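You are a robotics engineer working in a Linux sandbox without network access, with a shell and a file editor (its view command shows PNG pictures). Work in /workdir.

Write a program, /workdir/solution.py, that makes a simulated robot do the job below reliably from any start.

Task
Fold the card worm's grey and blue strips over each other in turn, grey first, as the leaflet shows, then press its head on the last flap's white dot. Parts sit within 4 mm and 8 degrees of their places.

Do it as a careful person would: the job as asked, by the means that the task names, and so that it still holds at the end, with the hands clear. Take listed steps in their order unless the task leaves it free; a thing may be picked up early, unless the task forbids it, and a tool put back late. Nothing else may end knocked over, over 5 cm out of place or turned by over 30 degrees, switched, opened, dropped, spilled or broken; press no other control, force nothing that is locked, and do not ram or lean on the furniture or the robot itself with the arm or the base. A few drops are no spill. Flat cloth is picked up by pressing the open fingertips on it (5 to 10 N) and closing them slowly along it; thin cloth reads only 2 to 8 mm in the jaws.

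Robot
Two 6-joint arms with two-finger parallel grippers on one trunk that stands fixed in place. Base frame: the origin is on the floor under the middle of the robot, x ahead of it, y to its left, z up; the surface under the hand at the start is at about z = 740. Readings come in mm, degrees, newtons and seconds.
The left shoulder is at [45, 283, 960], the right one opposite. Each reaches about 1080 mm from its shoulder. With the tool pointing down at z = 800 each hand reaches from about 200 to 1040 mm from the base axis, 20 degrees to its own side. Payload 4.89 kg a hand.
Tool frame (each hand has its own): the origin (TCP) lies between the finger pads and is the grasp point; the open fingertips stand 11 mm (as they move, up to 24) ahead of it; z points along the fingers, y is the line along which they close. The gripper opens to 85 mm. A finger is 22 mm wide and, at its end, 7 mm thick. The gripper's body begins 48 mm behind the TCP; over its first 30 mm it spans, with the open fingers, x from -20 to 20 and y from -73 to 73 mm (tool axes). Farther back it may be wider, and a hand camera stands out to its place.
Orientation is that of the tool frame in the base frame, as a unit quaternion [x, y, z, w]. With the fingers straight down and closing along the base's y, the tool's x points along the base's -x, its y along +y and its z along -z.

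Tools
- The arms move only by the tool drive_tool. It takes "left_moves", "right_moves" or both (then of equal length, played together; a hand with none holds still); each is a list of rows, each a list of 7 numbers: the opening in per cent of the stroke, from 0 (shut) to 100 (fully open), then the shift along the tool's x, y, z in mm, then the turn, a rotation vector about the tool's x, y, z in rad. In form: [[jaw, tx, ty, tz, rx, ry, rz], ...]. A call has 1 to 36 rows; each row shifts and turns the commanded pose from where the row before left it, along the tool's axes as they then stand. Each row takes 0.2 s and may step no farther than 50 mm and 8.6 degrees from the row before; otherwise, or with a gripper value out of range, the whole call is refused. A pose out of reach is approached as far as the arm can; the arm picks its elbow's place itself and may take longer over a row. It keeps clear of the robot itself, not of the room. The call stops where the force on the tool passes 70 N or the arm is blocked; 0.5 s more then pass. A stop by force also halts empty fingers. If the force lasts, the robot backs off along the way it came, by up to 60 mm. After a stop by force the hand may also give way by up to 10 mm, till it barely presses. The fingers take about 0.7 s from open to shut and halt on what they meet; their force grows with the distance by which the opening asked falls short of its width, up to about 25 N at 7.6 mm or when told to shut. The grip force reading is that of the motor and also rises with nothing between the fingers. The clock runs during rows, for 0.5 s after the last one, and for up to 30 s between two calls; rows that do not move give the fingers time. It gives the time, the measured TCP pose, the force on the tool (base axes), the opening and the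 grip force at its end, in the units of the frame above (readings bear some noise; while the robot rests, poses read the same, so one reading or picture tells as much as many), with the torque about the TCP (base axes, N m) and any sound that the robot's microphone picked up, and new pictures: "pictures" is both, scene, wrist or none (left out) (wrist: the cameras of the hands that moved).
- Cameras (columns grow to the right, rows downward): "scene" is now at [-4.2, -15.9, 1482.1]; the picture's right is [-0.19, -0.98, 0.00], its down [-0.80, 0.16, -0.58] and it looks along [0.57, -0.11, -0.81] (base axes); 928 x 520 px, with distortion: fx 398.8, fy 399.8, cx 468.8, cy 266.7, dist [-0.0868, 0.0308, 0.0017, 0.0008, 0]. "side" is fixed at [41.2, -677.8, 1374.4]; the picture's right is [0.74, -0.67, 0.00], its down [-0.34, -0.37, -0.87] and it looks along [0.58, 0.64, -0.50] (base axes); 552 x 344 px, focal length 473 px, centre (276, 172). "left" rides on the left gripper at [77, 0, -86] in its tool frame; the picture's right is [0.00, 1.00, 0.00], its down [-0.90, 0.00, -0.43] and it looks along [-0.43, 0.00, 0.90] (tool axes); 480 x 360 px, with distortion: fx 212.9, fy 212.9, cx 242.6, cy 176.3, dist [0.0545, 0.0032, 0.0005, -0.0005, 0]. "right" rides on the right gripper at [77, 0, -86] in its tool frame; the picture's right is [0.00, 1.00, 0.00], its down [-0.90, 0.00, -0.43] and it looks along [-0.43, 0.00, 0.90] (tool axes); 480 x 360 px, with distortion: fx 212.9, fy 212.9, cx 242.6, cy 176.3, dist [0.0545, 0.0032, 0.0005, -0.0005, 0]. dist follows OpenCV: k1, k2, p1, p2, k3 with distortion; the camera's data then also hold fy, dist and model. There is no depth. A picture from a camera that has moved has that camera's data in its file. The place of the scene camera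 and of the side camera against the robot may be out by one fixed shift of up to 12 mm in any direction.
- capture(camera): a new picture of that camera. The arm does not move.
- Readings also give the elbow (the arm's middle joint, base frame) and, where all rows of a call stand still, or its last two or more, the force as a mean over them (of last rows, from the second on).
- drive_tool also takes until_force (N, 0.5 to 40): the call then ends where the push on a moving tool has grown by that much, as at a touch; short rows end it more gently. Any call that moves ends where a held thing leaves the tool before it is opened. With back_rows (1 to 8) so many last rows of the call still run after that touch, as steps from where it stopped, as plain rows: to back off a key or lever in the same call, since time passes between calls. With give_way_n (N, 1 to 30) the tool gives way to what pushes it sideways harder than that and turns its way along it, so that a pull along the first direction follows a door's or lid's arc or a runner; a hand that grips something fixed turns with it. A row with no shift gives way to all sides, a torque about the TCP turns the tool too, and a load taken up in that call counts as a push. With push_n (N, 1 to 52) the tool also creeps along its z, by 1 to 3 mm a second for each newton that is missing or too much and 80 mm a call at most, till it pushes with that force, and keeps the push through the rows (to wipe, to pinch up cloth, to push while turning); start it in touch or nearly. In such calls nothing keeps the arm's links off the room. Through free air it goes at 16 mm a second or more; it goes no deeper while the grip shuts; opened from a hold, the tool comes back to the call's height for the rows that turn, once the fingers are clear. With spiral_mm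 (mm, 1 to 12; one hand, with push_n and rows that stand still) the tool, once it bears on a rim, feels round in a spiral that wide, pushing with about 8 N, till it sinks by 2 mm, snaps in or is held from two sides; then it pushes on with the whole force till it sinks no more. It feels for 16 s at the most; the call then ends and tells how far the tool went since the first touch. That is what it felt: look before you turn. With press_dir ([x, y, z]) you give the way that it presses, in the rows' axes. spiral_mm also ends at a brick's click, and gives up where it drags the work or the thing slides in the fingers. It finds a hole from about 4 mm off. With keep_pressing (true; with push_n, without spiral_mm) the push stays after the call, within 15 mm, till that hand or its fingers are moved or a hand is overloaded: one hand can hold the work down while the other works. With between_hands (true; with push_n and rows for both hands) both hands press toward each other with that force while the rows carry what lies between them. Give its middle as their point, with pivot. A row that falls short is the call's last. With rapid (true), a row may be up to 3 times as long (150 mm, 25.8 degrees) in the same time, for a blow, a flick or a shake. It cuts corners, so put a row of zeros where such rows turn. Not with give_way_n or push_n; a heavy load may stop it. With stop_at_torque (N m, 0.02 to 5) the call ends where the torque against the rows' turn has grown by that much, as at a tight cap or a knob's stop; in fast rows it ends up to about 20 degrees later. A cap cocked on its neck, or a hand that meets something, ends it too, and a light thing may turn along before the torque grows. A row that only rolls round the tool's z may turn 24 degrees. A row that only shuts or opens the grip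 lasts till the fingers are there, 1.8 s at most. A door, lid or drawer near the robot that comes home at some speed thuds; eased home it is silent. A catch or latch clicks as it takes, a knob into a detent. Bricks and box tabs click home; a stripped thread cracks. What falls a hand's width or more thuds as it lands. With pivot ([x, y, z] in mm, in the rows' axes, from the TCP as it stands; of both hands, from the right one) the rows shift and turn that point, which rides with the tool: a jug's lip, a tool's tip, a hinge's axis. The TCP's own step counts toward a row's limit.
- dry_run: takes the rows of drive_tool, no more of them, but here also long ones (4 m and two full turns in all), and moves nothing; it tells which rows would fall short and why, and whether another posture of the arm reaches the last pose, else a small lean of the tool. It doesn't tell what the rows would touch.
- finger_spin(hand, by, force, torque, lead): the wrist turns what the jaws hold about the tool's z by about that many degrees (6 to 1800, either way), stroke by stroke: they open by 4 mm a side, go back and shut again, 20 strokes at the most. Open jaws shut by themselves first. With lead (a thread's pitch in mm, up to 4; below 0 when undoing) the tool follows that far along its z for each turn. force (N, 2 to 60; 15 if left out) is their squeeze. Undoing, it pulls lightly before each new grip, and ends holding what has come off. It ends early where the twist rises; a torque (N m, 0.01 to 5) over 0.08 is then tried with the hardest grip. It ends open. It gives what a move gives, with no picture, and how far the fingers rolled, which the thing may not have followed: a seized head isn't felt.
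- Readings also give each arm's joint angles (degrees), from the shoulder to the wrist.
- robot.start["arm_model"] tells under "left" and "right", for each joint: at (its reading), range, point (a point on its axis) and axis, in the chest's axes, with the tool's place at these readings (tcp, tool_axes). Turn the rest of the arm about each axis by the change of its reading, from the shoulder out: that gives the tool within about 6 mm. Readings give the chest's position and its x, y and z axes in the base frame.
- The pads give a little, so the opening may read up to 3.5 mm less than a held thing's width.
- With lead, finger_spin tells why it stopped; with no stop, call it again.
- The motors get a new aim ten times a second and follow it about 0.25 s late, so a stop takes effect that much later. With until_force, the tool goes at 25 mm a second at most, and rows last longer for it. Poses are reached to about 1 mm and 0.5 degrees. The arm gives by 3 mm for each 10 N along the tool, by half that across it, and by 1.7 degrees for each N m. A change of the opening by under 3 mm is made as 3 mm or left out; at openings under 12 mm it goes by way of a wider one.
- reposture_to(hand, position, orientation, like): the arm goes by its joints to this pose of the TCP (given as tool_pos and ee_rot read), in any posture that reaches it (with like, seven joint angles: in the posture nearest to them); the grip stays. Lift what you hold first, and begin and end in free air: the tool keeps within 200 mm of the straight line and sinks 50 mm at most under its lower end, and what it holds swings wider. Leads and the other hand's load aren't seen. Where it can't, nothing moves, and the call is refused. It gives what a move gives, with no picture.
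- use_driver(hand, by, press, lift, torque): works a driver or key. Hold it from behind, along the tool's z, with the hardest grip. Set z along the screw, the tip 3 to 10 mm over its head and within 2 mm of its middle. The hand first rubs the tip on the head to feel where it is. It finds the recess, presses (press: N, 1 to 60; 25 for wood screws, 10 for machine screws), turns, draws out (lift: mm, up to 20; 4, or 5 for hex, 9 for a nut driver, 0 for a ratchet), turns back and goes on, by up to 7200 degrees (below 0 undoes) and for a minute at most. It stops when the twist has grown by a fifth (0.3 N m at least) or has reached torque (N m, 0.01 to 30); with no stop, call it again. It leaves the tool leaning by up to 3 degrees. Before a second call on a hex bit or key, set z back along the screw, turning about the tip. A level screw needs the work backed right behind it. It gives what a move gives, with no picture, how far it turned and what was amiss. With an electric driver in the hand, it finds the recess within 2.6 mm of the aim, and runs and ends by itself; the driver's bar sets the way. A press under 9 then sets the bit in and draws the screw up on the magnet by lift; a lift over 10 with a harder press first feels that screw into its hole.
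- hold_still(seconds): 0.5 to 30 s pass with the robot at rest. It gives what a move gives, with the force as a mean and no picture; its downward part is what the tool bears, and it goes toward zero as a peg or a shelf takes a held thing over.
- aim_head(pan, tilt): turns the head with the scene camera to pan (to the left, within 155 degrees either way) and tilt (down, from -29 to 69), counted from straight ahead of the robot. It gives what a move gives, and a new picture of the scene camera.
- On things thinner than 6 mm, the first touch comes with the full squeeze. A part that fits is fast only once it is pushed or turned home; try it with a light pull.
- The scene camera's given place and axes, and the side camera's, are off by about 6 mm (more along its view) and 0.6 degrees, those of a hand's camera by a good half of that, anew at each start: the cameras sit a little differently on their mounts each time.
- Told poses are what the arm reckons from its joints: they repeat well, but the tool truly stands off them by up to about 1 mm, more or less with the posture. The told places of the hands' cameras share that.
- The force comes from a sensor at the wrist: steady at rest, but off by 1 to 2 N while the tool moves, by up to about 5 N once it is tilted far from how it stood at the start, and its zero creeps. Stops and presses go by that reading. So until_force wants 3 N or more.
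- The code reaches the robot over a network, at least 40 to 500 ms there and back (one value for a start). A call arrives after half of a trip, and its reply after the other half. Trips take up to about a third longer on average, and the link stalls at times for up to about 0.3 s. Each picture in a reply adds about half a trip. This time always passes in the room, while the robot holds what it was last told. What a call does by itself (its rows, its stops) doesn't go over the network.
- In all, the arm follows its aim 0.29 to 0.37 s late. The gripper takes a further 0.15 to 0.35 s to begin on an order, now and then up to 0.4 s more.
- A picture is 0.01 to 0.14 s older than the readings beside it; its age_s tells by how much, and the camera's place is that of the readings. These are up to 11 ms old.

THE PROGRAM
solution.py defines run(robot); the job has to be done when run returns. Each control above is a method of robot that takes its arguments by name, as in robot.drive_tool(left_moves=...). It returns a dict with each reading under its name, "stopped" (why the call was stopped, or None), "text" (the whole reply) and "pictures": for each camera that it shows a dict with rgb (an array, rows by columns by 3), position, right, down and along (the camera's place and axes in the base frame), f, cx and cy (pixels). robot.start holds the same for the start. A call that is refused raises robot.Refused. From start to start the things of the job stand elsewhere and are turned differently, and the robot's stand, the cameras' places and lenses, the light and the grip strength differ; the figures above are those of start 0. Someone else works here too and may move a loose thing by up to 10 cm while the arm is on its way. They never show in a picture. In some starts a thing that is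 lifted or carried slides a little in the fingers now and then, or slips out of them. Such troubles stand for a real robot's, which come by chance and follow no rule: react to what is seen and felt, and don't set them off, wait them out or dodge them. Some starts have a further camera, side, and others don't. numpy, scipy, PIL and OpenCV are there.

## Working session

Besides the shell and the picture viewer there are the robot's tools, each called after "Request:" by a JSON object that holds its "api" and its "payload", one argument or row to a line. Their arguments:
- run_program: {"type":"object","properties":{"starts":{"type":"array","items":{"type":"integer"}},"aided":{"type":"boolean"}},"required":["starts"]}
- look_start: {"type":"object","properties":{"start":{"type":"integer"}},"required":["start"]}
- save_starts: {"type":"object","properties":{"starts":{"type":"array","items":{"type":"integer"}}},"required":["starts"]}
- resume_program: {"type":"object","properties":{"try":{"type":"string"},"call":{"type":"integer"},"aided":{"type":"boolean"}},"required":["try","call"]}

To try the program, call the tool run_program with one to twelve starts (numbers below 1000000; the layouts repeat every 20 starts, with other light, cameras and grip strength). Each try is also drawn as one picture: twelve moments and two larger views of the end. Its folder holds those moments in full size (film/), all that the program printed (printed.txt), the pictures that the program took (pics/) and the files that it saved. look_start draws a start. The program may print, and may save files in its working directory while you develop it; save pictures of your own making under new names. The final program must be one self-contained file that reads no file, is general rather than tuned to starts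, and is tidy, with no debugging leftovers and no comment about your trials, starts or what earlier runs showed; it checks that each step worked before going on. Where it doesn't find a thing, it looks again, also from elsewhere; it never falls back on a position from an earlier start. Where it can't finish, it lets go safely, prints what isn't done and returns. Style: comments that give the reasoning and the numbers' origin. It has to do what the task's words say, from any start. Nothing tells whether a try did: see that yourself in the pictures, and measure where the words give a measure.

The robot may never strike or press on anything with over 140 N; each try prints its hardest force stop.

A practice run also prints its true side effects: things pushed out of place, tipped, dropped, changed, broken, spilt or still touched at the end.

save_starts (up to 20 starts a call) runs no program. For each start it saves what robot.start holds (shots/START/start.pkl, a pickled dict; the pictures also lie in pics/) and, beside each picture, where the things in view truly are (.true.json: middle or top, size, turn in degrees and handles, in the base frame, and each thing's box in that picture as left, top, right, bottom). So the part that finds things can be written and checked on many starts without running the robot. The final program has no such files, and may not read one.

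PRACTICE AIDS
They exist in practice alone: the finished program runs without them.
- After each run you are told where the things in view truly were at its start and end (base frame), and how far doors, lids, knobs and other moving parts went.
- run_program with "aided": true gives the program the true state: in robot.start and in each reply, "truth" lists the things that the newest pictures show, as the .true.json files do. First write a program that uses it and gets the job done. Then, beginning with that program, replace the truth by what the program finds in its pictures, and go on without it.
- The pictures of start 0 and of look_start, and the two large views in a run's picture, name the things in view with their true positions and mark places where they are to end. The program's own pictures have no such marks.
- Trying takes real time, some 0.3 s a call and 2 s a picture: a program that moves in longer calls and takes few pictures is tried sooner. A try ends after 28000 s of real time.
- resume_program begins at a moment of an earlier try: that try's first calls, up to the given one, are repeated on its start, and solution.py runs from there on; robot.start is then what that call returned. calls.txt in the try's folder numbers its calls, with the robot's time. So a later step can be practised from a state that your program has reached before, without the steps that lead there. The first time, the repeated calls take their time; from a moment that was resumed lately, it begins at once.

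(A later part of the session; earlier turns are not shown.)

Request:
{"api": "resume_program", "payload": {
  "try": "057_start113",
  "call": 29
}}

```text
start 113: the program ran to its end; ended at 56 s after 0 calls; force stops 0; side effects: worm card is still touched; picture: runs/058_start113/film.png
truly, at the start (base frame, mm): card worm middle [494.0, -54.0, 762.0], turned -78.0 degrees; worm head middle [360.0, -152.0, 772.0], turned -138.0 degrees; blue tape gun middle [564.0, 277.0, 769.0], turned 5.0 degrees; card worm last grey flap middle [452.0, 145.0, 766.0], turned to -0.0 degrees (shut -180.0, open 0.0); card worm third grey flap middle [463.0, 92.0, 769.0], turned to -0.0 degrees (shut 180.0, open 0.0); concertina leaflet middle [662.0, -70.0, 882.0], turned -91.0 degrees; card worm second grey flap middle [472.0, 48.0, 771.0], turned to -0.7 degrees (shut -180.0, open 0.0); card worm first grey flap middle [481.0, 4.0, 773.0], turned to -2.2 degrees (shut 180.0, open 0.0); card worm first blue flap middle [447.0, -49.0, 773.0], turned to -0.6 degrees (shut 180.0, open 0.0); concertina project board middle [503.0, -67.0, 744.0], turned -91.0 degrees; card worm second blue flap middle [402.0, -59.0, 773.0], turned to -0.0 degrees (shut -180.0, open 0.0); card worm third blue flap middle [346.0, -70.0, 772.0], turned to -0.0 degrees (shut 180.0, open 0.0)
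truly, at the end (base frame, mm): card worm middle [456.0, -26.0, 762.0], turned -69.0 degrees; worm head middle [360.0, -152.0, 772.0], turned -138.0 degrees; concertina project board middle [503.0, -67.0, 744.0], turned -91.0 degrees; card worm first blue flap middle [409.0, -28.0, 773.0], turned to -1.2 degrees (shut 180.0, open 0.0); card worm first grey flap middle [435.0, 30.0, 773.0], turned to -2.3 degrees (shut 180.0, open 0.0); card worm second blue flap middle [367.0, -44.0, 772.0], turned to -0.5 degrees (shut -180.0, open 0.0); card worm second grey flap middle [419.0, 72.0, 770.0], turned to -1.5 degrees (shut -180.0, open 0.0); card worm third blue flap middle [313.0, -65.0, 771.0], turned to -0.0 degrees (shut 180.0, open 0.0); card worm third grey flap middle [403.0, 114.0, 767.0], turned to -0.5 degrees (shut 180.0, open 0.0); concertina leaflet middle [662.0, -70.0, 882.0], turned -91.0 degrees; card worm last grey flap middle [384.0, 164.0, 763.0], turned to -0.0 degrees (shut -180.0, open 0.0); brown carton back bottom flap middle [446.0, 520.0, 752.0], turned to 0.0 degrees (shut 90.0, open 0.0); brown carton back wall middle [540.0, 520.0, 752.0], turned to 178.0 degrees (shut 90.0, open 0.0); brown carton right bottom flap middle [450.0, 485.0, 745.0], turned to -0.0 degrees (shut 90.0, open 0.0); brown carton right wall middle [540.0, 485.0, 745.0], turned to 2.0 degrees (shut 90.0, open 0.0); brown carton back top flap middle [634.0, 520.0, 752.0], turned to 0.0 degrees (shut 90.0, open 0.0)
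truly, parts that move: card worm last grey flap turns from -180 (shut) to 0 (open) degrees: -0 at the start, -0 to -0 on the way, -0 at the end; card worm third grey flap turns from 180 (shut) to 0 (open) degrees: -0 at the start, -0.5 to -0 on the way, -0.5 at the end; card worm second grey flap turns from -180 (shut) to 0 (open) degrees: -0.7 at the start, -1.5 to -0.7 on the way, -1.5 at the end; card worm first grey flap turns from 180 (shut) to 0 (open) degrees: -2.2 at the start, -2.3 to -2.2 on the way, -2.3 at the end; card worm first blue flap turns from 180 (shut) to 0 (open) degrees: -0.6 at the start, -1.2 to -0.6 on the way, -1.2 at the end; card worm second blue flap turns from -180 (shut) to 0 (open) degrees: -0 at the start, -0.5 to -0 on the way, -0.5 at the end; card worm third blue flap turns from 180 (shut) to 0 (open) degrees: -0 at the start, -0 to -0 on the way, -0 at the end; brown carton back bottom flap turns from 90 (shut) to 0 (open) degrees: 0 at the start, 0 to 0 on the way, 0 at the end
stopped in row 6 (right hand): the held thing left the tool; the commanded pose is now the measured one
t: 56.0
left_tool_pos: [480.2, 519.7, 999.5]
left_ee_rot: [0.0, 1.0, 0.0, 0.0]
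left_ft_force: [0.3, 0.4, 0.5]
left_ft_torque: [-0.06, 0.04, 0.0]
left_grip_width: 85.3
left_finger_force: 0.0
left_joint angles: [-31.4, -7.5, 0.0, 118.4, 110.9, 90.0, -31.4]
left_elbow: [16.1, 384.9, 1381.0]
right_tool_pos: [472.0, -61.8, 773.1]
right_ee_rot: [0.537, 0.844, 0.003, 0.002]
right_ft_force: [0.5, -0.2, 0.4]
right_ft_torque: [0.03, 0.01, -0.03]
right_grip_width: 62.0
right_finger_force: 0.4
right_joint angles: [26.8, 28.3, 0.0, 116.4, 145.0, 90.1, 91.8]
right_elbow: [236.1, -322.9, 1333.9]
right joints allow a turn about the tool's z of: [80.0, -260.0]
chest position: [-0.0, -0.1, 960.1]
chest axes: [[1.0, 0.0, 0.0], [0.0, 1.0, 0.0], [0.0, 0.0, 1.0]]
head pan, tilt: [0.0, 60.0]
stopped in row 6 (right hand): the held thing left the tool; the commanded pose is now the measured one
```

```bash
cd /workdir && cp worm.py solution.py && md5sum solution.py runs/057_start113/solution.py
```

```text
024251a14bb89cf10c982bd7ce05fa02  solution.py
024251a14bb89cf10c982bd7ce05fa02  runs/057_start113/solution.py
```

Request:
{"api": "run_program", "payload": {
  "starts": [202,205,206,207,208,210,212,215]
}}

```text
start 202: the program ran to its end; ended at 837 s after 386 calls; force stops 0; side effects: none; picture: runs/059_start202/film.png
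truly, at the start (base frame, mm): card worm middle [491.0, -73.0, 762.0], turned -94.0 degrees; worm head middle [389.0, 83.0, 772.0], turned 31.0 degrees; card worm last grey flap middle [506.0, 131.0, 766.0], turned to -0.0 degrees (shut -180.0, open 0.0); card worm third grey flap middle [502.0, 76.0, 769.0], turned to -0.0 degrees (shut 180.0, open 0.0); concertina leaflet middle [691.0, 22.0, 882.0], turned -89.0 degrees; card worm second grey flap middle [499.0, 32.0, 771.0], turned to -0.7 degrees (shut -180.0, open 0.0); card worm first grey flap middle [495.0, -13.0, 773.0], turned to -2.2 degrees (shut 180.0, open 0.0); concertina project board middle [532.0, 19.0, 744.0], turned -89.0 degrees; blue tape gun middle [614.0, 377.0, 769.0], turned 5.0 degrees; card worm first blue flap middle [447.0, -55.0, 773.0], turned to -0.6 degrees (shut 180.0, open 0.0); card worm second blue flap middle [402.0, -52.0, 773.0], turned to -0.0 degrees (shut -180.0, open 0.0); card worm third blue flap middle [345.0, -48.0, 772.0], turned to -0.0 degrees (shut 180.0, open 0.0)
truly, at the end (base frame, mm): card worm middle [412.0, -3.0, 762.0], turned -45.0 degrees; worm head middle [402.0, 7.0, 810.0], turned -44.0 degrees; brown carton right bottom flap middle [500.0, 585.0, 745.0], turned to -0.0 degrees (shut 90.0, open 0.0); brown carton back bottom flap middle [496.0, 620.0, 752.0], turned to 0.0 degrees (shut 90.0, open 0.0); brown carton right wall middle [590.0, 585.0, 745.0], turned to 2.0 degrees (shut 90.0, open 0.0); brown carton back wall middle [590.0, 620.0, 752.0], turned to 178.0 degrees (shut 90.0, open 0.0); blue tape gun middle [614.0, 377.0, 769.0], turned 5.0 degrees; brown carton right top flap middle [680.0, 585.0, 745.0], turned to -0.0 degrees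 (shut 90.0, open 0.0); brown carton back top flap middle [684.0, 620.0, 752.0], turned to 0.0 degrees (shut 90.0, open 0.0); brown carton front bottom flap middle [496.0, 790.0, 742.0], turned to 0.0 degrees (shut 90.0, open 0.0); brown carton left bottom flap middle [500.0, 825.0, 749.0], turned to 0.0 degrees (shut 90.0, open 0.0); brown carton left wall middle [590.0, 825.0, 749.0], turned to 2.0 degrees (shut 90.0, open 0.0); brown carton front top flap middle [684.0, 790.0, 742.0], turned to 0.0 degrees (shut 90.0, open 0.0); brown carton left top flap middle [680.0, 825.0, 749.0], turned to 0.0 degrees (shut 90.0, open 0.0)
truly, parts that move: card worm last grey flap turns from -180 (shut) to 0 (open) degrees: -0 at the start, -181.7 to 0.2 on the way, -181.4 at the end; card worm third grey flap turns from 180 (shut) to 0 (open) degrees: -0 at the start, -2.1 to 181.4 on the way, 180.8 at the end; card worm second grey flap turns from -180 (shut) to 0 (open) degrees: -0.7 at the start, -181 to 1.8 on the way, -180.7 at the end; card worm first grey flap turns from 180 (shut) to 0 (open) degrees: -2.2 at the start, -2.2 to 184 on the way, 180.7 at the end; card worm first blue flap turns from 180 (shut) to 0 (open) degrees: -0.6 at the start, -0.6 to 181 on the way, 180.7 at the end; card worm second blue flap turns from -180 (shut) to 0 (open) degrees: -0 at the start, -181.8 to 0.6 on the way, -181.3 at the end; card worm third blue flap turns from 180 (shut) to 0 (open) degrees: -0 at the start, -0.3 to 180.9 on the way, 180.7 at the end; brown carton right bottom flap turns from 90 (shut) to 0 (open) degrees: -0 at the start, -0 to -0 on the way, -0 at the end
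Done: seven folds, and the head is glued on the dot.

start 205: the program ran to its end; ended at 925 s after 395 calls; force stops 0; side effects: none; picture: runs/059_start205/film.png
truly, at the start (base frame, mm): card worm middle [452.0, -153.0, 762.0], turned 98.0 degrees; worm head middle [463.0, 8.0, 772.0], turned 151.0 degrees; blue tape gun middle [664.0, 227.0, 769.0], turned 5.0 degrees; card worm last grey flap middle [480.0, -355.0, 766.0], turned to -0.0 degrees (shut -180.0, open 0.0); card worm third grey flap middle [473.0, -301.0, 769.0], turned to -0.0 degrees (shut 180.0, open 0.0); card worm second grey flap middle [467.0, -256.0, 771.0], turned to -0.7 degrees (shut -180.0, open 0.0); card worm first grey flap middle [460.0, -212.0, 773.0], turned to -2.2 degrees (shut 180.0, open 0.0); concertina leaflet middle [765.0, -102.0, 882.0], turned -90.0 degrees; card worm second blue flap middle [543.0, -155.0, 773.0], turned to -0.0 degrees (shut -180.0, open 0.0); card worm first blue flap middle [499.0, -161.0, 773.0], turned to -0.6 degrees (shut 180.0, open 0.0); card worm third blue flap middle [600.0, -147.0, 772.0], turned to -0.0 degrees (shut 180.0, open 0.0); concertina project board middle [606.0, -102.0, 744.0], turned -90.0 degrees; brown carton right wall middle [640.0, 435.0, 745.0], turned to 2.0 degrees (shut 90.0, open 0.0); brown carton right bottom flap middle [550.0, 435.0, 745.0], turned to -0.0 degrees (shut 90.0, open 0.0); brown carton right top flap middle [730.0, 435.0, 745.0], turned to -0.0 degrees (shut 90.0, open 0.0); brown carton back wall middle [640.0, 470.0, 752.0], turned to 178.0 degrees (shut 90.0, open 0.0)
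truly, at the end (base frame, mm): card worm middle [505.0, -3.0, 762.0], turned -43.0 degrees; worm head middle [494.0, 7.0, 810.0], turned -43.0 degrees; brown carton back bottom flap middle [546.0, 470.0, 752.0], turned to 0.0 degrees (shut 90.0, open 0.0); brown carton right bottom flap middle [550.0, 435.0, 745.0], turned to -0.0 degrees (shut 90.0, open 0.0); brown carton front bottom flap middle [546.0, 640.0, 742.0], turned to 0.0 degrees (shut 90.0, open 0.0); brown carton back wall middle [640.0, 470.0, 752.0], turned to 178.0 degrees (shut 90.0, open 0.0); brown carton left bottom flap middle [550.0, 675.0, 749.0], turned to 0.0 degrees (shut 90.0, open 0.0); brown carton right wall middle [640.0, 435.0, 745.0], turned to 2.0 degrees (shut 90.0, open 0.0); brown carton left wall middle [640.0, 675.0, 749.0], turned to 2.0 degrees (shut 90.0, open 0.0); brown carton back top flap middle [734.0, 470.0, 752.0], turned to 0.0 degrees (shut 90.0, open 0.0); brown carton front top flap middle [734.0, 640.0, 742.0], turned to 0.0 degrees (shut 90.0, open 0.0); brown carton left top flap middle [730.0, 675.0, 749.0], turned to 0.0 degrees (shut 90.0, open 0.0); blue tape gun middle [664.0, 227.0, 769.0], turned 5.0 degrees
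truly, parts that move: card worm last grey flap turns from -180 (shut) to 0 (open) degrees: -0 at the start, -181.8 to 0.1 on the way, -181.4 at the end; card worm third grey flap turns from 180 (shut) to 0 (open) degrees: -0 at the start, -2.1 to 181.4 on the way, 180.8 at the end; card worm second grey flap turns from -180 (shut) to 0 (open) degrees: -0.7 at the start, -181.1 to 1.9 on the way, -180.7 at the end; card worm first grey flap turns from 180 (shut) to 0 (open) degrees: -2.2 at the start, -2.6 to 184 on the way, 180.7 at the end; card worm second blue flap turns from -180 (shut) to 0 (open) degrees: -0 at the start, -181.8 to 0.6 on the way, -181.3 at the end; card worm first blue flap turns from 180 (shut) to 0 (open) degrees: -0.6 at the start, -1 to 181 on the way, 180.7 at the end; card worm third blue flap turns from 180 (shut) to 0 (open) degrees: -0 at the start, -0 to 180.9 on the way, 180.7 at the end; brown carton right wall turns from 90 (shut) to 0 (open) degrees: 2 at the start, 2 to 2 on the way, 2 at the end
Done: seven folds, and the head is glued on the dot.

start 206: the program ran to its end; ended at 915 s after 386 calls; force stops 0; side effects: none; picture: runs/059_start206/film.png
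truly, at the start (base frame, mm): card worm middle [416.0, 91.0, 762.0], turned -59.0 degrees; worm head middle [422.0, -39.0, 772.0], turned 39.0 degrees; concertina leaflet middle [641.0, 83.0, 882.0], turned -87.0 degrees; blue tape gun middle [564.0, 427.0, 769.0], turned 5.0 degrees; card worm second grey flap middle [363.0, 181.0, 771.0], turned to -0.7 degrees (shut -180.0, open 0.0); card worm third grey flap middle [340.0, 220.0, 769.0], turned to -0.0 degrees (shut 180.0, open 0.0); card worm first grey flap middle [385.0, 142.0, 773.0], turned to -2.2 degrees (shut 180.0, open 0.0); card worm last grey flap middle [312.0, 267.0, 766.0], turned to -0.0 degrees (shut -180.0, open 0.0); concertina project board middle [482.0, 74.0, 744.0], turned -87.0 degrees; card worm first blue flap middle [370.0, 81.0, 773.0], turned to -0.6 degrees (shut 180.0, open 0.0)
truly, at the end (base frame, mm): card worm middle [386.0, -9.0, 762.0], turned -44.0 degrees; worm head middle [375.0, 2.0, 810.0], turned -45.0 degrees; blue tape gun middle [564.0, 427.0, 769.0], turned 5.0 degrees; brown carton right bottom flap middle [450.0, 635.0, 745.0], turned to -0.0 degrees (shut 90.0, open 0.0); brown carton right wall middle [540.0, 635.0, 745.0], turned to 2.0 degrees (shut 90.0, open 0.0); brown carton back bottom flap middle [446.0, 670.0, 752.0], turned to 0.0 degrees (shut 90.0, open 0.0); brown carton back wall middle [540.0, 670.0, 752.0], turned to 178.0 degrees (shut 90.0, open 0.0); brown carton right top flap middle [630.0, 635.0, 745.0], turned to -0.0 degrees (shut 90.0, open 0.0); brown carton back top flap middle [634.0, 670.0, 752.0], turned to 0.0 degrees (shut 90.0, open 0.0); brown carton left bottom flap middle [450.0, 875.0, 749.0], turned to 0.0 degrees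 (shut 90.0, open 0.0); brown carton front top flap middle [634.0, 840.0, 742.0], turned to 0.0 degrees (shut 90.0, open 0.0); brown carton left wall middle [540.0, 875.0, 749.0], turned to 2.0 degrees (shut 90.0, open 0.0)
truly, parts that move: card worm second grey flap turns from -180 (shut) to 0 (open) degrees: -0.7 at the start, -181 to 1.9 on the way, -180.7 at the end; card worm third grey flap turns from 180 (shut) to 0 (open) degrees: -0 at the start, -1 to 181.3 on the way, 180.8 at the end; card worm first grey flap turns from 180 (shut) to 0 (open) degrees: -2.2 at the start, -2.2 to 184 on the way, 180.7 at the end; card worm last grey flap turns from -180 (shut) to 0 (open) degrees: -0 at the start, -181.8 to 0.1 on the way, -181.4 at the end; card worm first blue flap turns from 180 (shut) to 0 (open) degrees: -0.6 at the start, -0.7 to 181 on the way, 180.7 at the end; brown carton right bottom flap turns from 90 (shut) to 0 (open) degrees: -0 at the start, -0 to -0 on the way, -0 at the end; brown carton right wall turns from 90 (shut) to 0 (open) degrees: 2 at the start, 2 to 2 on the way, 2 at the end; brown carton back bottom flap turns from 90 (shut) to 0 (open) degrees: 0 at the start, 0 to 0 on the way, 0 at the end
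Done: seven folds, and the head is glued on the dot.

start 207: the program ran to its end; ended at 704 s after 361 calls; force stops 0; side effects: none; picture: runs/059_start207/film.png
truly, at the start (base frame, mm): card worm middle [506.0, -111.0, 762.0], turned -85.0 degrees; worm head middle [410.0, 91.0, 772.0], turned -152.0 degrees; concertina leaflet middle [721.0, -87.0, 882.0], turned -94.0 degrees; blue tape gun middle [614.0, 277.0, 769.0], turned 5.0 degrees; card worm last grey flap middle [488.0, 92.0, 766.0], turned to -0.0 degrees (shut -180.0, open 0.0); card worm third grey flap middle [492.0, 38.0, 769.0], turned to -0.0 degrees (shut 180.0, open 0.0); card worm second grey flap middle [497.0, -7.0, 771.0], turned to -0.7 degrees (shut -180.0, open 0.0); card worm first blue flap middle [460.0, -100.0, 773.0], turned to -0.6 degrees (shut 180.0, open 0.0); concertina project board middle [562.0, -75.0, 744.0], turned -94.0 degrees; card worm first grey flap middle [501.0, -51.0, 773.0], turned to -2.2 degrees (shut 180.0, open 0.0); card worm second blue flap middle [415.0, -104.0, 773.0], turned to -0.0 degrees (shut -180.0, open 0.0); card worm third blue flap middle [358.0, -110.0, 772.0], turned to -0.0 degrees (shut 180.0, open 0.0); brown carton right wall middle [590.0, 485.0, 745.0], turned to 2.0 degrees (shut 90.0, open 0.0); brown carton right top flap middle [680.0, 485.0, 745.0], turned to -0.0 degrees (shut 90.0, open 0.0)
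truly, at the end (base frame, mm): card worm middle [469.0, -10.0, 762.0], turned -44.0 degrees; worm head middle [459.0, 1.0, 810.0], turned -44.0 degrees; brown carton back bottom flap middle [496.0, 520.0, 752.0], turned to 0.0 degrees (shut 90.0, open 0.0); brown carton right bottom flap middle [500.0, 485.0, 745.0], turned to -0.0 degrees (shut 90.0, open 0.0); brown carton back wall middle [590.0, 520.0, 752.0], turned to 178.0 degrees (shut 90.0, open 0.0); brown carton front bottom flap middle [496.0, 690.0, 742.0], turned to 0.0 degrees (shut 90.0, open 0.0); brown carton back top flap middle [684.0, 520.0, 752.0], turned to 0.0 degrees (shut 90.0, open 0.0); brown carton left bottom flap middle [500.0, 725.0, 749.0], turned to 0.0 degrees (shut 90.0, open 0.0); brown carton left wall middle [590.0, 725.0, 749.0], turned to 2.0 degrees (shut 90.0, open 0.0); blue tape gun middle [614.0, 277.0, 769.0], turned 5.0 degrees; brown carton left top flap middle [680.0, 725.0, 749.0], turned to 0.0 degrees (shut 90.0, open 0.0)
truly, parts that move: card worm last grey flap turns from -180 (shut) to 0 (open) degrees: -0 at the start, -181.8 to 0.2 on the way, -181.4 at the end; card worm third grey flap turns from 180 (shut) to 0 (open) degrees: -0 at the start, -0.8 to 181.4 on the way, 180.8 at the end; card worm second grey flap turns from -180 (shut) to 0 (open) degrees: -0.7 at the start, -181 to 1.9 on the way, -180.7 at the end; card worm first blue flap turns from 180 (shut) to 0 (open) degrees: -0.6 at the start, -0.7 to 181 on the way, 180.7 at the end; card worm first grey flap turns from 180 (shut) to 0 (open) degrees: -2.2 at the start, -2.2 to 184 on the way, 180.7 at the end; card worm second blue flap turns from -180 (shut) to 0 (open) degrees: -0 at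 the start, -181.8 to 0.7 on the way, -181.3 at the end; card worm third blue flap turns from 180 (shut) to 0 (open) degrees: -0 at the start, -0.4 to 180.9 on the way, 180.7 at the end; brown carton right wall turns from 90 (shut) to 0 (open) degrees: 2 at the start, 2 to 2 on the way, 2 at the end
Done: seven folds, and the head is glued on the dot.

start 208: the program ran to its end; ended at 697 s after 360 calls; force stops 0; side effects: none; picture: runs/059_start208/film.png
truly, at the start (base frame, mm): card worm middle [415.0, -116.0, 762.0], turned -106.0 degrees; worm head middle [321.0, 81.0, 772.0], turned 95.0 degrees; blue tape gun middle [563.0, 327.0, 769.0], turned 5.0 degrees; card worm last grey flap middle [471.0, 80.0, 766.0], turned to -0.0 degrees (shut -180.0, open 0.0); concertina leaflet middle [627.0, -15.0, 882.0], turned -90.0 degrees; card worm third grey flap middle [456.0, 28.0, 769.0], turned to -0.0 degrees (shut 180.0, open 0.0); card worm second grey flap middle [444.0, -15.0, 771.0], turned to -0.7 degrees (shut -180.0, open 0.0); concertina project board middle [469.0, -14.0, 744.0], turned -90.0 degrees; card worm first grey flap middle [432.0, -59.0, 773.0], turned to -2.2 degrees (shut 180.0, open 0.0); card worm first blue flap middle [376.0, -90.0, 773.0], turned to -0.6 degrees (shut 180.0, open 0.0)
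truly, at the end (base frame, mm): card worm middle [375.0, -11.0, 762.0], turned -45.0 degrees; worm head middle [364.0, 0.0, 810.0], turned -45.0 degrees; brown carton back bottom flap middle [446.0, 570.0, 752.0], turned to 0.0 degrees (shut 90.0, open 0.0); brown carton right bottom flap middle [450.0, 535.0, 745.0], turned to -0.0 degrees (shut 90.0, open 0.0); brown carton back wall middle [540.0, 570.0, 752.0], turned to 178.0 degrees (shut 90.0, open 0.0); brown carton right wall middle [540.0, 535.0, 745.0], turned to 2.0 degrees (shut 90.0, open 0.0); brown carton right top flap middle [630.0, 535.0, 745.0], turned to -0.0 degrees (shut 90.0, open 0.0); brown carton back top flap middle [634.0, 570.0, 752.0], turned to 0.0 degrees (shut 90.0, open 0.0); blue tape gun middle [563.0, 327.0, 769.0], turned 5.0 degrees; brown carton front bottom flap middle [446.0, 740.0, 742.0], turned to 0.0 degrees (shut 90.0, open 0.0); brown carton left bottom flap middle [450.0, 775.0, 749.0], turned to 0.0 degrees (shut 90.0, open 0.0); brown carton left wall middle [540.0, 775.0, 749.0], turned to 2.0 degrees (shut 90.0, open 0.0); brown carton front top flap middle [634.0, 740.0, 742.0], turned to 0.0 degrees (shut 90.0, open 0.0); brown carton left top flap middle [630.0, 775.0, 749.0], turned to 0.0 degrees (shut 90.0, open 0.0); carton leaflet middle [873.0, 645.0, 873.0], turned -90.0 degrees
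truly, parts that move: card worm last grey flap turns from -180 (shut) to 0 (open) degrees: -0 at the start, -181.8 to 0.2 on the way, -181.4 at the end; card worm third grey flap turns from 180 (shut) to 0 (open) degrees: -0 at the start, -1.6 to 181.4 on the way, 180.8 at the end; card worm second grey flap turns from -180 (shut) to 0 (open) degrees: -0.7 at the start, -181.1 to 2 on the way, -180.7 at the end; card worm first grey flap turns from 180 (shut) to 0 (open) degrees: -2.2 at the start, -2.2 to 184 on the way, 180.7 at the end; card worm first blue flap turns from 180 (shut) to 0 (open) degrees: -0.6 at the start, -0.6 to 181 on the way, 180.7 at the end; brown carton back bottom flap turns from 90 (shut) to 0 (open) degrees: 0 at the start, 0 to 0 on the way, 0 at the end; brown carton right bottom flap turns from 90 (shut) to 0 (open) degrees: -0 at the start, -0 to -0 on the way, -0 at the end; brown carton back wall turns from 90 (shut) to 0 (open) degrees: 178 at the start, 178 to 178 on the way, 178 at the end
Done: seven folds, and the head is glued on the dot.

start 210: the program ran to its end; ended at 768 s after 378 calls; force stops 1, the hardest at 70 N; side effects: none; picture: runs/059_start210/film.png
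truly, at the start (base frame, mm): card worm middle [441.0, -23.0, 762.0], turned -92.0 degrees; worm head middle [334.0, 148.0, 772.0], turned 129.0 degrees; blue tape gun middle [564.0, 377.0, 769.0], turned 5.0 degrees; brown carton right top flap middle [630.0, 585.0, 745.0], turned to -0.0 degrees (shut 90.0, open 0.0); concertina leaflet middle [646.0, 14.0, 882.0], turned -92.0 degrees; brown carton back top flap middle [634.0, 620.0, 752.0], turned to 0.0 degrees (shut 90.0, open 0.0); brown carton right wall middle [540.0, 585.0, 745.0], turned to 2.0 degrees (shut 90.0, open 0.0); brown carton back wall middle [540.0, 620.0, 752.0], turned to 178.0 degrees (shut 90.0, open 0.0); carton leaflet middle [874.0, 695.0, 873.0], turned -90.0 degrees; card worm last grey flap middle [448.0, 181.0, 766.0], turned to -0.0 degrees (shut -180.0, open 0.0); brown carton right bottom flap middle [450.0, 585.0, 745.0], turned to -0.0 degrees (shut 90.0, open 0.0); card worm third grey flap middle [446.0, 126.0, 769.0], turned to -0.0 degrees (shut 180.0, open 0.0); brown carton back bottom flap middle [446.0, 620.0, 752.0], turned to 0.0 degrees (shut 90.0, open 0.0); concertina project board middle [487.0, 20.0, 744.0], turned -92.0 degrees
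truly, at the end (base frame, mm): card worm middle [395.0, -8.0, 762.0], turned -45.0 degrees; worm head middle [385.0, 2.0, 810.0], turned -45.0 degrees; brown carton right bottom flap middle [450.0, 585.0, 745.0], turned to -0.0 degrees (shut 90.0, open 0.0); brown carton right wall middle [540.0, 585.0, 745.0], turned to 2.0 degrees (shut 90.0, open 0.0); brown carton back bottom flap middle [446.0, 620.0, 752.0], turned to 0.0 degrees (shut 90.0, open 0.0); brown carton back wall middle [540.0, 620.0, 752.0], turned to 178.0 degrees (shut 90.0, open 0.0); blue tape gun middle [564.0, 377.0, 769.0], turned 5.0 degrees; brown carton right top flap middle [630.0, 585.0, 745.0], turned to -0.0 degrees (shut 90.0, open 0.0); brown carton back top flap middle [634.0, 620.0, 752.0], turned to 0.0 degrees (shut 90.0, open 0.0); brown carton front bottom flap middle [446.0, 790.0, 742.0], turned to 0.0 degrees (shut 90.0, open 0.0); brown carton left bottom flap middle [450.0, 825.0, 749.0], turned to 0.0 degrees (shut 90.0, open 0.0); brown carton left wall middle [540.0, 825.0, 749.0], turned to 2.0 degrees (shut 90.0, open 0.0); brown carton left top flap middle [630.0, 825.0, 749.0], turned to 0.0 degrees (shut 90.0, open 0.0)
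truly, parts that move: brown carton right top flap turns from 90 (shut) to 0 (open) degrees: -0 at the start, -0 to -0 on the way, -0 at the end; brown carton back top flap turns from 90 (shut) to 0 (open) degrees: 0 at the start, 0 to 0 on the way, 0 at the end; brown carton right wall turns from 90 (shut) to 0 (open) degrees: 2 at the start, 2 to 2 on the way, 2 at the end; brown carton back wall turns from 90 (shut) to 0 (open) degrees: 178 at the start, 178 to 178 on the way, 178 at the end; card worm last grey flap turns from -180 (shut) to 0 (open) degrees: -0 at the start, -181.8 to -0 on the way, -181.4 at the end; brown carton right bottom flap turns from 90 (shut) to 0 (open) degrees: -0 at the start, -0 to -0 on the way, -0 at the end; card worm third grey flap turns from 180 (shut) to 0 (open) degrees: -0 at the start, -1.7 to 181.4 on the way, 180.8 at the end; brown carton back bottom flap turns from 90 (shut) to 0 (open) degrees: 0 at the start, 0 to 0 on the way, 0 at the end
Done: seven folds, and the head is glued on the dot.

start 212: the program ran to its end; ended at 755 s after 360 calls; force stops 0; side effects: none; picture: runs/059_start212/film.png
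truly, at the start (base frame, mm): card worm middle [586.0, -106.0, 762.0], turned -91.0 degrees; worm head middle [477.0, 104.0, 772.0], turned 72.0 degrees; concertina leaflet middle [791.0, -66.0, 882.0], turned -91.0 degrees; card worm first blue flap middle [542.0, -91.0, 774.0], turned to -0.5 degrees (shut 180.0, open 0.0); card worm last grey flap middle [591.0, 98.0, 766.0], turned to -0.0 degrees (shut -180.0, open 0.0); card worm first grey flap middle [588.0, -46.0, 773.0], turned to -2.1 degrees (shut 180.0, open 0.0); card worm second blue flap middle [497.0, -90.0, 773.0], turned to -0.0 degrees (shut -180.0, open 0.0); concertina project board middle [632.0, -62.0, 744.0], turned -91.0 degrees; blue tape gun middle [664.0, 277.0, 769.0], turned 5.0 degrees; card worm third grey flap middle [589.0, 43.0, 769.0], turned to -0.0 degrees (shut 180.0, open 0.0); card worm second grey flap middle [589.0, -1.0, 771.0], turned to -0.6 degrees (shut -180.0, open 0.0); card worm third blue flap middle [439.0, -88.0, 773.0], turned to -0.0 degrees (shut 180.0, open 0.0); brown carton right bottom flap middle [550.0, 485.0, 745.0], turned to -0.0 degrees (shut 90.0, open 0.0); brown carton right wall middle [640.0, 485.0, 745.0], turned to 2.0 degrees (shut 90.0, open 0.0); brown carton back bottom flap middle [546.0, 520.0, 752.0], turned to 0.0 degrees (shut 90.0, open 0.0)
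truly, at the end (base frame, mm): card worm middle [530.0, -5.0, 762.0], turned -45.0 degrees; worm head middle [520.0, 5.0, 810.0], turned -45.0 degrees; brown carton back bottom flap middle [546.0, 520.0, 752.0], turned to 0.0 degrees (shut 90.0, open 0.0); brown carton right bottom flap middle [550.0, 485.0, 745.0], turned to -0.0 degrees (shut 90.0, open 0.0); brown carton back wall middle [640.0, 520.0, 752.0], turned to 178.0 degrees (shut 90.0, open 0.0); brown carton right wall middle [640.0, 485.0, 745.0], turned to 2.0 degrees (shut 90.0, open 0.0); brown carton front bottom flap middle [546.0, 690.0, 742.0], turned to 0.0 degrees (shut 90.0, open 0.0); brown carton left bottom flap middle [550.0, 725.0, 749.0], turned to 0.0 degrees (shut 90.0, open 0.0); brown carton back top flap middle [734.0, 520.0, 752.0], turned to 0.0 degrees (shut 90.0, open 0.0); brown carton right top flap middle [730.0, 485.0, 745.0], turned to -0.0 degrees (shut 90.0, open 0.0); brown carton left wall middle [640.0, 725.0, 749.0], turned to 2.0 degrees (shut 90.0, open 0.0); blue tape gun middle [664.0, 277.0, 769.0], turned 5.0 degrees; brown carton front top flap middle [734.0, 690.0, 742.0], turned to 0.0 degrees (shut 90.0, open 0.0); brown carton left top flap middle [730.0, 725.0, 749.0], turned to 0.0 degrees (shut 90.0, open 0.0)
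truly, parts that move: card worm first blue flap turns from 180 (shut) to 0 (open) degrees: -0.5 at the start, -0.7 to 181 on the way, 180.7 at the end; card worm last grey flap turns from -180 (shut) to 0 (open) degrees: -0 at the start, -181.7 to 0.1 on the way, -181.4 at the end; card worm first grey flap turns from 180 (shut) to 0 (open) degrees: -2.1 at the start, -2.8 to 184 on the way, 180.7 at the end; card worm second blue flap turns from -180 (shut) to 0 (open) degrees: -0 at the start, -181.8 to 0.6 on the way, -181.3 at the end; card worm third grey flap turns from 180 (shut) to 0 (open) degrees: -0 at the start, -2 to 181.4 on the way, 180.8 at the end; card worm second grey flap turns from -180 (shut) to 0 (open) degrees: -0.6 at the start, -181.1 to 2.2 on the way, -180.7 at the end; card worm third blue flap turns from 180 (shut) to 0 (open) degrees: -0 at the start, -0.5 to 180.9 on the way, 180.7 at the end; brown carton right bottom flap turns from 90 (shut) to 0 (open) degrees: -0 at the start, -0 to -0 on the way, -0 at the end
Done: seven folds, and the head is glued on the dot.

start 215: the program ran to its end; ended at 898 s after 423 calls; force stops 0; side effects: none; picture: runs/059_start215/film.png
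truly, at the start (base frame, mm): card worm middle [388.0, -112.0, 762.0], turned 132.0 degrees; worm head middle [329.0, 123.0, 772.0], turned -95.0 degrees; card worm last grey flap middle [525.0, -264.0, 766.0], turned to -0.0 degrees (shut -180.0, open 0.0); card worm third grey flap middle [488.0, -224.0, 769.0], turned to -0.0 degrees (shut 180.0, open 0.0); concertina leaflet middle [673.0, -15.0, 882.0], turned -87.0 degrees; card worm second grey flap middle [458.0, -190.0, 771.0], turned to -0.7 degrees (shut -180.0, open 0.0); card worm third blue flap middle [508.0, -25.0, 772.0], turned to -0.0 degrees (shut 180.0, open 0.0); card worm first grey flap middle [428.0, -157.0, 773.0], turned to -2.2 degrees (shut 180.0, open 0.0); concertina project board middle [515.0, -24.0, 744.0], turned -87.0 degrees; blue tape gun middle [564.0, 327.0, 769.0], turned 5.0 degrees; card worm second blue flap middle [465.0, -63.0, 773.0], turned to -0.0 degrees (shut -180.0, open 0.0); card worm first blue flap middle [432.0, -93.0, 773.0], turned to -0.6 degrees (shut 180.0, open 0.0)
truly, at the end (base frame, mm): card worm middle [418.0, -9.0, 762.0], turned -45.0 degrees; worm head middle [407.0, 1.0, 810.0], turned -46.0 degrees; brown carton back bottom flap middle [446.0, 570.0, 752.0], turned to 0.0 degrees (shut 90.0, open 0.0); brown carton right bottom flap middle [450.0, 535.0, 745.0], turned to -0.0 degrees (shut 90.0, open 0.0); brown carton back wall middle [540.0, 570.0, 752.0], turned to 178.0 degrees (shut 90.0, open 0.0); brown carton right wall middle [540.0, 535.0, 745.0], turned to 2.0 degrees (shut 90.0, open 0.0); brown carton right top flap middle [630.0, 535.0, 745.0], turned to -0.0 degrees (shut 90.0, open 0.0); brown carton back top flap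 middle [634.0, 570.0, 752.0], turned to 0.0 degrees (shut 90.0, open 0.0); blue tape gun middle [564.0, 327.0, 769.0], turned 5.0 degrees; brown carton front bottom flap middle [446.0, 740.0, 742.0], turned to 0.0 degrees (shut 90.0, open 0.0); brown carton left bottom flap middle [450.0, 775.0, 749.0], turned to 0.0 degrees (shut 90.0, open 0.0); brown carton left wall middle [540.0, 775.0, 749.0], turned to 2.0 degrees (shut 90.0, open 0.0); brown carton front top flap middle [634.0, 740.0, 742.0], turned to 0.0 degrees (shut 90.0, open 0.0); brown carton left top flap middle [630.0, 775.0, 749.0], turned to 0.0 degrees (shut 90.0, open 0.0); carton leaflet middle [874.0, 645.0, 873.0], turned -90.0 degrees
truly, parts that move: card worm last grey flap turns from -180 (shut) to 0 (open) degrees: -0 at the start, -181.7 to 0.1 on the way, -181.4 at the end; card worm third grey flap turns from 180 (shut) to 0 (open) degrees: -0 at the start, -1.7 to 181.3 on the way, 180.8 at the end; card worm second grey flap turns from -180 (shut) to 0 (open) degrees: -0.7 at the start, -181 to 1.9 on the way, -180.7 at the end; card worm third blue flap turns from 180 (shut) to 0 (open) degrees: -0 at the start, -0 to 181 on the way, 180.7 at the end; card worm first grey flap turns from 180 (shut) to 0 (open) degrees: -2.2 at the start, -2.2 to 184 on the way, 180.7 at the end; card worm second blue flap turns from -180 (shut) to 0 (open) degrees: -0 at the start, -181.8 to 0.5 on the way, -181.3 at the end; card worm first blue flap turns from 180 (shut) to 0 (open) degrees: -0.6 at the start, -0.7 to 181 on the way, 180.7 at the end; brown carton back bottom flap turns from 90 (shut) to 0 (open) degrees: 0 at the start, 0 to 0 on the way, 0 at the end
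Done: seven folds, and the head is glued on the dot.
```

```bash
cd /workdir && python3 - <<'E'
import difflib,glob
def seq(d):
    return [l.split() for l in open(d+'/calls.txt') if l.strip()]
ref=seq('runs/059_start212')
for d in sorted(glob.glob('runs/05[79]_*')):
    s=seq(d)
    sm=difflib.SequenceMatcher(None,[x[3] for x in ref],[x[3] for x in s],autojunk=False)
    print(d,[(t,j1+1,j2,s[min(j1,len(s)-1)][1],i2-i1) for t,i1,i2,j1,j2 in sm.get_opcodes() if t!='equal'])
E
head -90 runs/059_start210/calls.txt | awk '{printf "%s:%s:%s ", $1,$2,substr($4,1,1)}'; echo; ls runs/059_start210/pics | grep png | head -30 | tr '\n' ' '
```

```text
runs/057_start100 [('delete', 5, 4, '12.0', 1), ('delete', 24, 23, '50.9', 2), ('delete', 25, 24, '53.0', 1), ('insert', 39, 40, '88.8', 0), ('insert', 42, 42, '93.4', 0)]
runs/057_start101 [('insert', 28, 28, '68.9', 0)]
runs/057_start103 [('insert', 28, 28, '70.2', 0)]
runs/057_start104 []
runs/057_start109 []
runs/057_start111 [('insert', 28, 28, '62.1', 0), ('insert', 301, 301, '650.3', 0)]
runs/057_start113 [('insert', 25, 32, '46.8', 0), ('insert', 37, 40, '70.6', 0), ('insert', 55, 56, '103.7', 0), ('insert', 58, 58, '108.8', 0)]
runs/057_start114 [('insert', 28, 28, '60.6', 0)]
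runs/057_start116 [('insert', 300, 300, '606.7', 0)]
runs/057_start117 [('insert', 28, 28, '59.9', 0)]
runs/057_start118 [('insert', 28, 28, '64.7', 0), ('insert', 301, 334, '667.6', 0)]
runs/057_start119 []
runs/059_start202 [('insert', 28, 28, '64.7', 0), ('insert', 279, 303, '620.4', 0)]
runs/059_start205 [('insert', 44, 78, '104.0', 0)]
runs/059_start206 [('insert', 28, 28, '68.9', 0), ('insert', 147, 170, '363.7', 0), ('insert', 325, 325, '771.0', 0)]
runs/059_start207 [('insert', 28, 28, '55.0', 0)]
runs/059_start208 []
runs/059_start210 [('insert', 28, 28, '57.9', 0), ('insert', 110, 126, '232.4', 0)]
runs/059_start212 []
runs/059_start215 [('insert', 44, 44, '98.2', 0), ('insert', 301, 362, '649.1', 0)]
1:2.4:d 2:3.6:a 3:4.8:h 4:5.0:c 5:9.2:d 6:12.8:d 7:18.1:d 8:21.5:d 9:24.7:d 10:25.6:d 11:26.8:h 12:26.9:c 13:27.1:c 14:32.9:d 15:34.0:h 16:34.1:c 17:34.4:c 18:38.8:d 19:40.0:h 20:40.1:c 21:44.6:d 22:45.5:d 23:46.7:h 24:46.8:c 25:52.5:d 26:53.6:h 27:53.8:c 28:57.9:d 29:63.1:d 30:64.7:d 31:69.2:d 32:70.2:d 33:78.2:d 34:79.2:d 35:80.6:d 36:83.4:d 37:85.8:d 38:86.9:h 39:87.1:c 40:90.7:d 41:91.8:d 42:93.0:h 43:93.1:c 44:93.3:c 45:95.2:d 46:99.6:d 47:101.2:d 48:104.6:d 49:106.8:d 50:108.1:d 51:111.5:d 52:115.9:d 53:117.1:h 54:117.2:c 55:121.7:d 56:123.6:d 57:124.8:h 58:124.9:c 59:125.1:c 60:130.8:d 61:132.0:h 62:132.1:c 63:132.3:c 64:136.9:d 65:139.1:d 66:141.9:d 67:144.3:d 68:145.4:h 69:145.6:c 70:147.1:d 71:149.1:d 72:150.9:d 73:152.3:d 74:155.1:d 75:160.7:h 76:163.1:d 77:164.9:d 78:167.9:d 79:171.7:d 80:172.9:d 81:174.3:d 82:177.2:d 83:179.6:d 84:181.6:d 85:183.0:d 86:185.8:d 87:190.0:d 88:191.8:d 89:193.0:d 90:194.6:d 
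000_left.png 000_right.png 000_scene.png 000_side.png 002_scene.png 004_scene.png 015_right.png 016_scene.png 020_right.png 021_scene.png 025_scene.png 030_right.png 034_right.png 051_scene.png 056_right.png 057_scene.png 070_scene.png 075_right.png 076_scene.png 080_right.png 081_scene.png 088_right.png 117_scene.png 118_left.png 119_right.png 126_right.png 145_scene.png 146_left.png 147_right.png 153_right.png 
```

View /workdir/runs/059_start210/film.png

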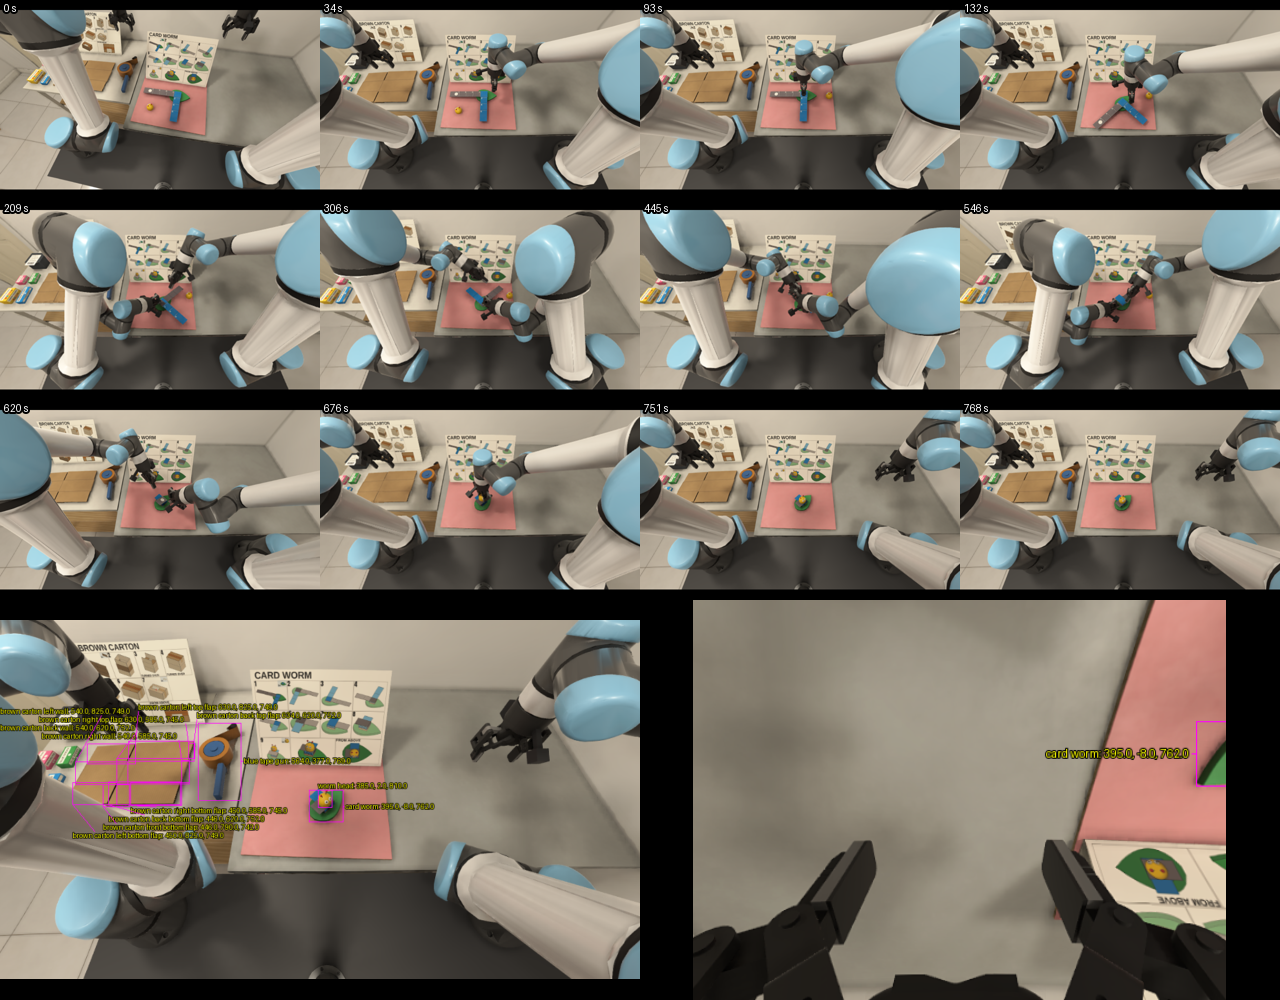

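```bash
cd /workdir && cat mk.sh; cat dbg.py; for s in 210:95:128 202:268:305 206:138:172; do IFS=: read a b c <<<$s; echo $a; sed -n ${b},${c}p runs/059_start$a/calls.txt | awk '{printf "%s:%s:%s ", $1,$2,substr($4,1,1)}'; echo; done
```

```text
#!/bin/bash
cat worm.py dbg.py "$@" > solution.py


# ---------------- debug wrapper
import pickle, sys
_LOG = []; _TRACE = open('trace.txt', 'w')
class _Spy:
    def __init__(s, robot):
        s._r = robot; s.start = robot.start; s.Refused = robot.Refused; s.truth = {}; s.t = 0; s.n = 0; s.stops = ''; s.take(robot.start)
    def take(s, r):
        s.t = r.get('t', s.t)
        for t in r.get('truth') or []:
            o = s.truth.get(t['name'])
            if o and t['name'] in ('concertina leaflet', 'concertina project board') and (apart(o['centre'], t['centre']) > 2.5): print('   !moved', t['name'], o['centre'], t['centre'])
            s.truth[t['name']] = t
        return r
    def __getattr__(s, name):
        def call(**k):
            s.n += 1; r = s.take(getattr(s._r, name)(**k))
            if name == 'capture' and SAVE: _LOG.append((s.n, k['camera'], r['pictures'][k['camera']], dict(s.truth), _JOB[0].done if _JOB else None, _JOB[0].eyes.mounts.copy()))
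            fr = []; f = sys._getframe(1)
            while f and len(fr) < 4:
                if f.f_code.co_name not in ('drive', 'follow', '<listcomp>', 'w', '<genexpr>'): fr.append(f.f_code.co_name)
                f = f.f_back
            st = r.get('stopped'); st = 'touch' if st and 'as much as was asked' in st else st
            if name != 'capture': print(s.n, s.t, '<'.join(fr[:3]), ','.join(a[0] if 'moves' in a else '%s=%s' % (a, k[a]) for a in k if a != 'press_dir'), st or '', '| L', r.get('left_tool_pos'), r.get('left_ft_force'), r.get('left_grip_width'), '| R', r.get('right_tool_pos'), r.get('right_ft_force'), r.get('right_grip_width'), file=_TRACE, flush=True)
            for l in r['text'].split('\n'):
                if 'stops so far' in l and l != s.stops: s.stops = l; note('!', l)
                if 'sound' in l or 'heard' in l or 'short' in l: note('!', l[:170])
            return r
        return call
_SPY = []; _JOB = []
_FL = ['first grey', 'first blue', 'second grey', 'second blue', 'third grey', 'third blue', 'last grey']
def _true(kind):
    t = _SPY[0].truth.get('card worm' if kind == 'worm' else 'worm head')
    if not t: return None
    if kind == 'worm': return Place(np.array(t['centre']) + 14.7 * toward(t['yaw'] + 180), t['yaw'] + 180), t
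    return Place(t['centre'], t['yaw'] - 90), t
def _flaps(): return ' '.join('%.0f' % abs(_SPY[0].truth.get('card worm %s flap' % n, {}).get('now', 999)) for n in _FL)
def note(*words):
    out = []
    for w in words:
        if isinstance(w, Place):
            T = words[0] != 'jaws' and _true('worm' if words[0] == 'worm' else 'head')
            out.append('(%.1f %.1f %.1f %.1f)' % (*w.origin, wrap(w.heading)) + (' err %.1f %.1f %.1f' % (*(w.origin - T[0].origin)[:2], wrap(w.heading - T[0].heading)) if T else ''))
        else: out.append(str(w).replace(', ', ',').replace("'", ''))
    if words[0] == 'angle': out.append('| ' + _flaps())
    print('   #', *out, file=_TRACE, flush=True)
    if words[0] not in QUIET or (words[0] in ('worm', 'angle') and (words[1] is None or words[0] == 'angle' and words[1] < FOLDED)): print('%d %.0fs' % (_SPY[0].n, _SPY[0].t), *out)
def _watch(owner, name, tag, show=lambda r, a: [r]):
    f = owner[name] if isinstance(owner, dict) else getattr(owner, name)
    def w(*a, **k):
        r = f(*a, **k); note(tag, *show(r, a)); return r
    owner.__setitem__(name, w) if isinstance(owner, dict) else setattr(owner, name, w)
_watch(Eyes, 'find_worm', 'worm'); _watch(globals(), 'strip_angle', 'angle'); _watch(globals(), 'locate_head', 'head')
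_watch(Job, 'head_in_jaws', 'jaws', lambda r, a: [r, a[0].right.width()]); _watch(Job, 'worm_follows', 'follows')
_watch(Job, 'calibrate', 'board', lambda r, a: [round(a[0].height, 1)]); _watch(Job, 'withdraw', 'TROUBLE', lambda r, a: [str(sys.exc_info()[1])[:130]])
_init = Job.__init__
def _spy_init(self, robot): _init(self, robot); _JOB[:] = [self]
Job.__init__ = _spy_init
_run = run
def _verdict():
    spy = _SPY[0]
    if not spy.truth: return
    spy.capture(camera='scene'); W, H = _true('worm'), _true('head')
    if W and H: print('END', _flaps(), 'head', np.round(W[0].local(H[0].origin)[:2], 1), 'z', H[1]['foot_top_z'], 'yaw', wrap(H[0].heading - W[0].heading - 90), 'tilt', H[1]['tilt'])
def run(robot):
    _SPY.append(_Spy(robot))
    try: (MAIN or _run)(_SPY[0]); _verdict()
    finally:
        if SAVE: pickle.dump(_LOG, open('log.pkl', 'wb'))
SAVE = True; QUIET = ('worm', 'angle', 'board', 'head', 'jaws'); MAIN = None
_watch(globals(), 'locate_fallen_head', 'fallen', lambda r, a: [r and [np.round(r[0], 1).tolist(), len(r[1])], 'true', [_SPY[0].truth.get('worm head', {}).get(k) for k in ('centre', 'tilt')]])
210
95:197.7:c 96:201.8:d 97:204.0:d 98:206.9:d 99:209.3:d 100:210.5:h 101:210.6:c 102:212.1:d 103:214.1:d 104:215.9:d 105:217.1:d 106:220.1:d 107:225.8:h 108:228.1:d 109:230.1:d 110:232.4:d 111:234.1:h 112:236.1:d 113:238.7:d 114:240.6:d 115:243.2:d 116:244.6:d 117:245.8:h 118:245.9:c 119:246.2:c 120:246.4:c 121:248.3:d 122:250.5:d 123:253.6:d 124:256.0:d 125:257.1:h 126:257.3:c 127:261.0:d 128:264.8:d 
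202
268:594.2:d 269:596.1:d 270:599.0:d 271:603.0:d 272:604.3:d 273:606.0:d 274:609.1:d 275:611.6:d 276:613.8:d 277:615.3:d 278:618.6:d 279:620.4:h 280:622.5:d 281:625.3:d 282:627.4:d 283:630.7:d 284:632.2:d 285:633.5:h 286:633.8:c 287:634.3:c 288:634.7:c 289:636.8:d 290:639.1:d 291:642.4:d 292:644.9:d 293:646.2:h 294:646.5:c 295:649.8:d 296:652.6:d 297:653.9:d 298:655.6:d 299:658.6:d 300:661.1:d 301:663.3:d 302:664.8:d 303:667.7:d 304:672.0:d 305:673.9:d 
206
138:335.8:d 139:341.8:h 140:344.6:d 141:346.8:d 142:349.8:d 143:354.0:d 144:355.6:d 145:357.4:d 146:361.0:d 147:363.7:d 148:365.9:d 149:367.7:d 150:369.9:d 151:374.3:d 152:376.4:d 153:377.9:d 154:379.8:d 155:382.3:d 156:383.9:h 157:384.3:c 158:385.2:c 159:385.9:c 160:388.2:d 161:389.7:h 162:390.2:c 163:391.0:c 164:391.7:c 165:394.1:d 166:396.8:d 167:400.2:d 168:402.9:d 169:404.4:h 170:404.9:c 171:408.1:d 172:409.9:d 
```

```bash
cd /workdir && ./mk.sh
```

```text
(no output)
```

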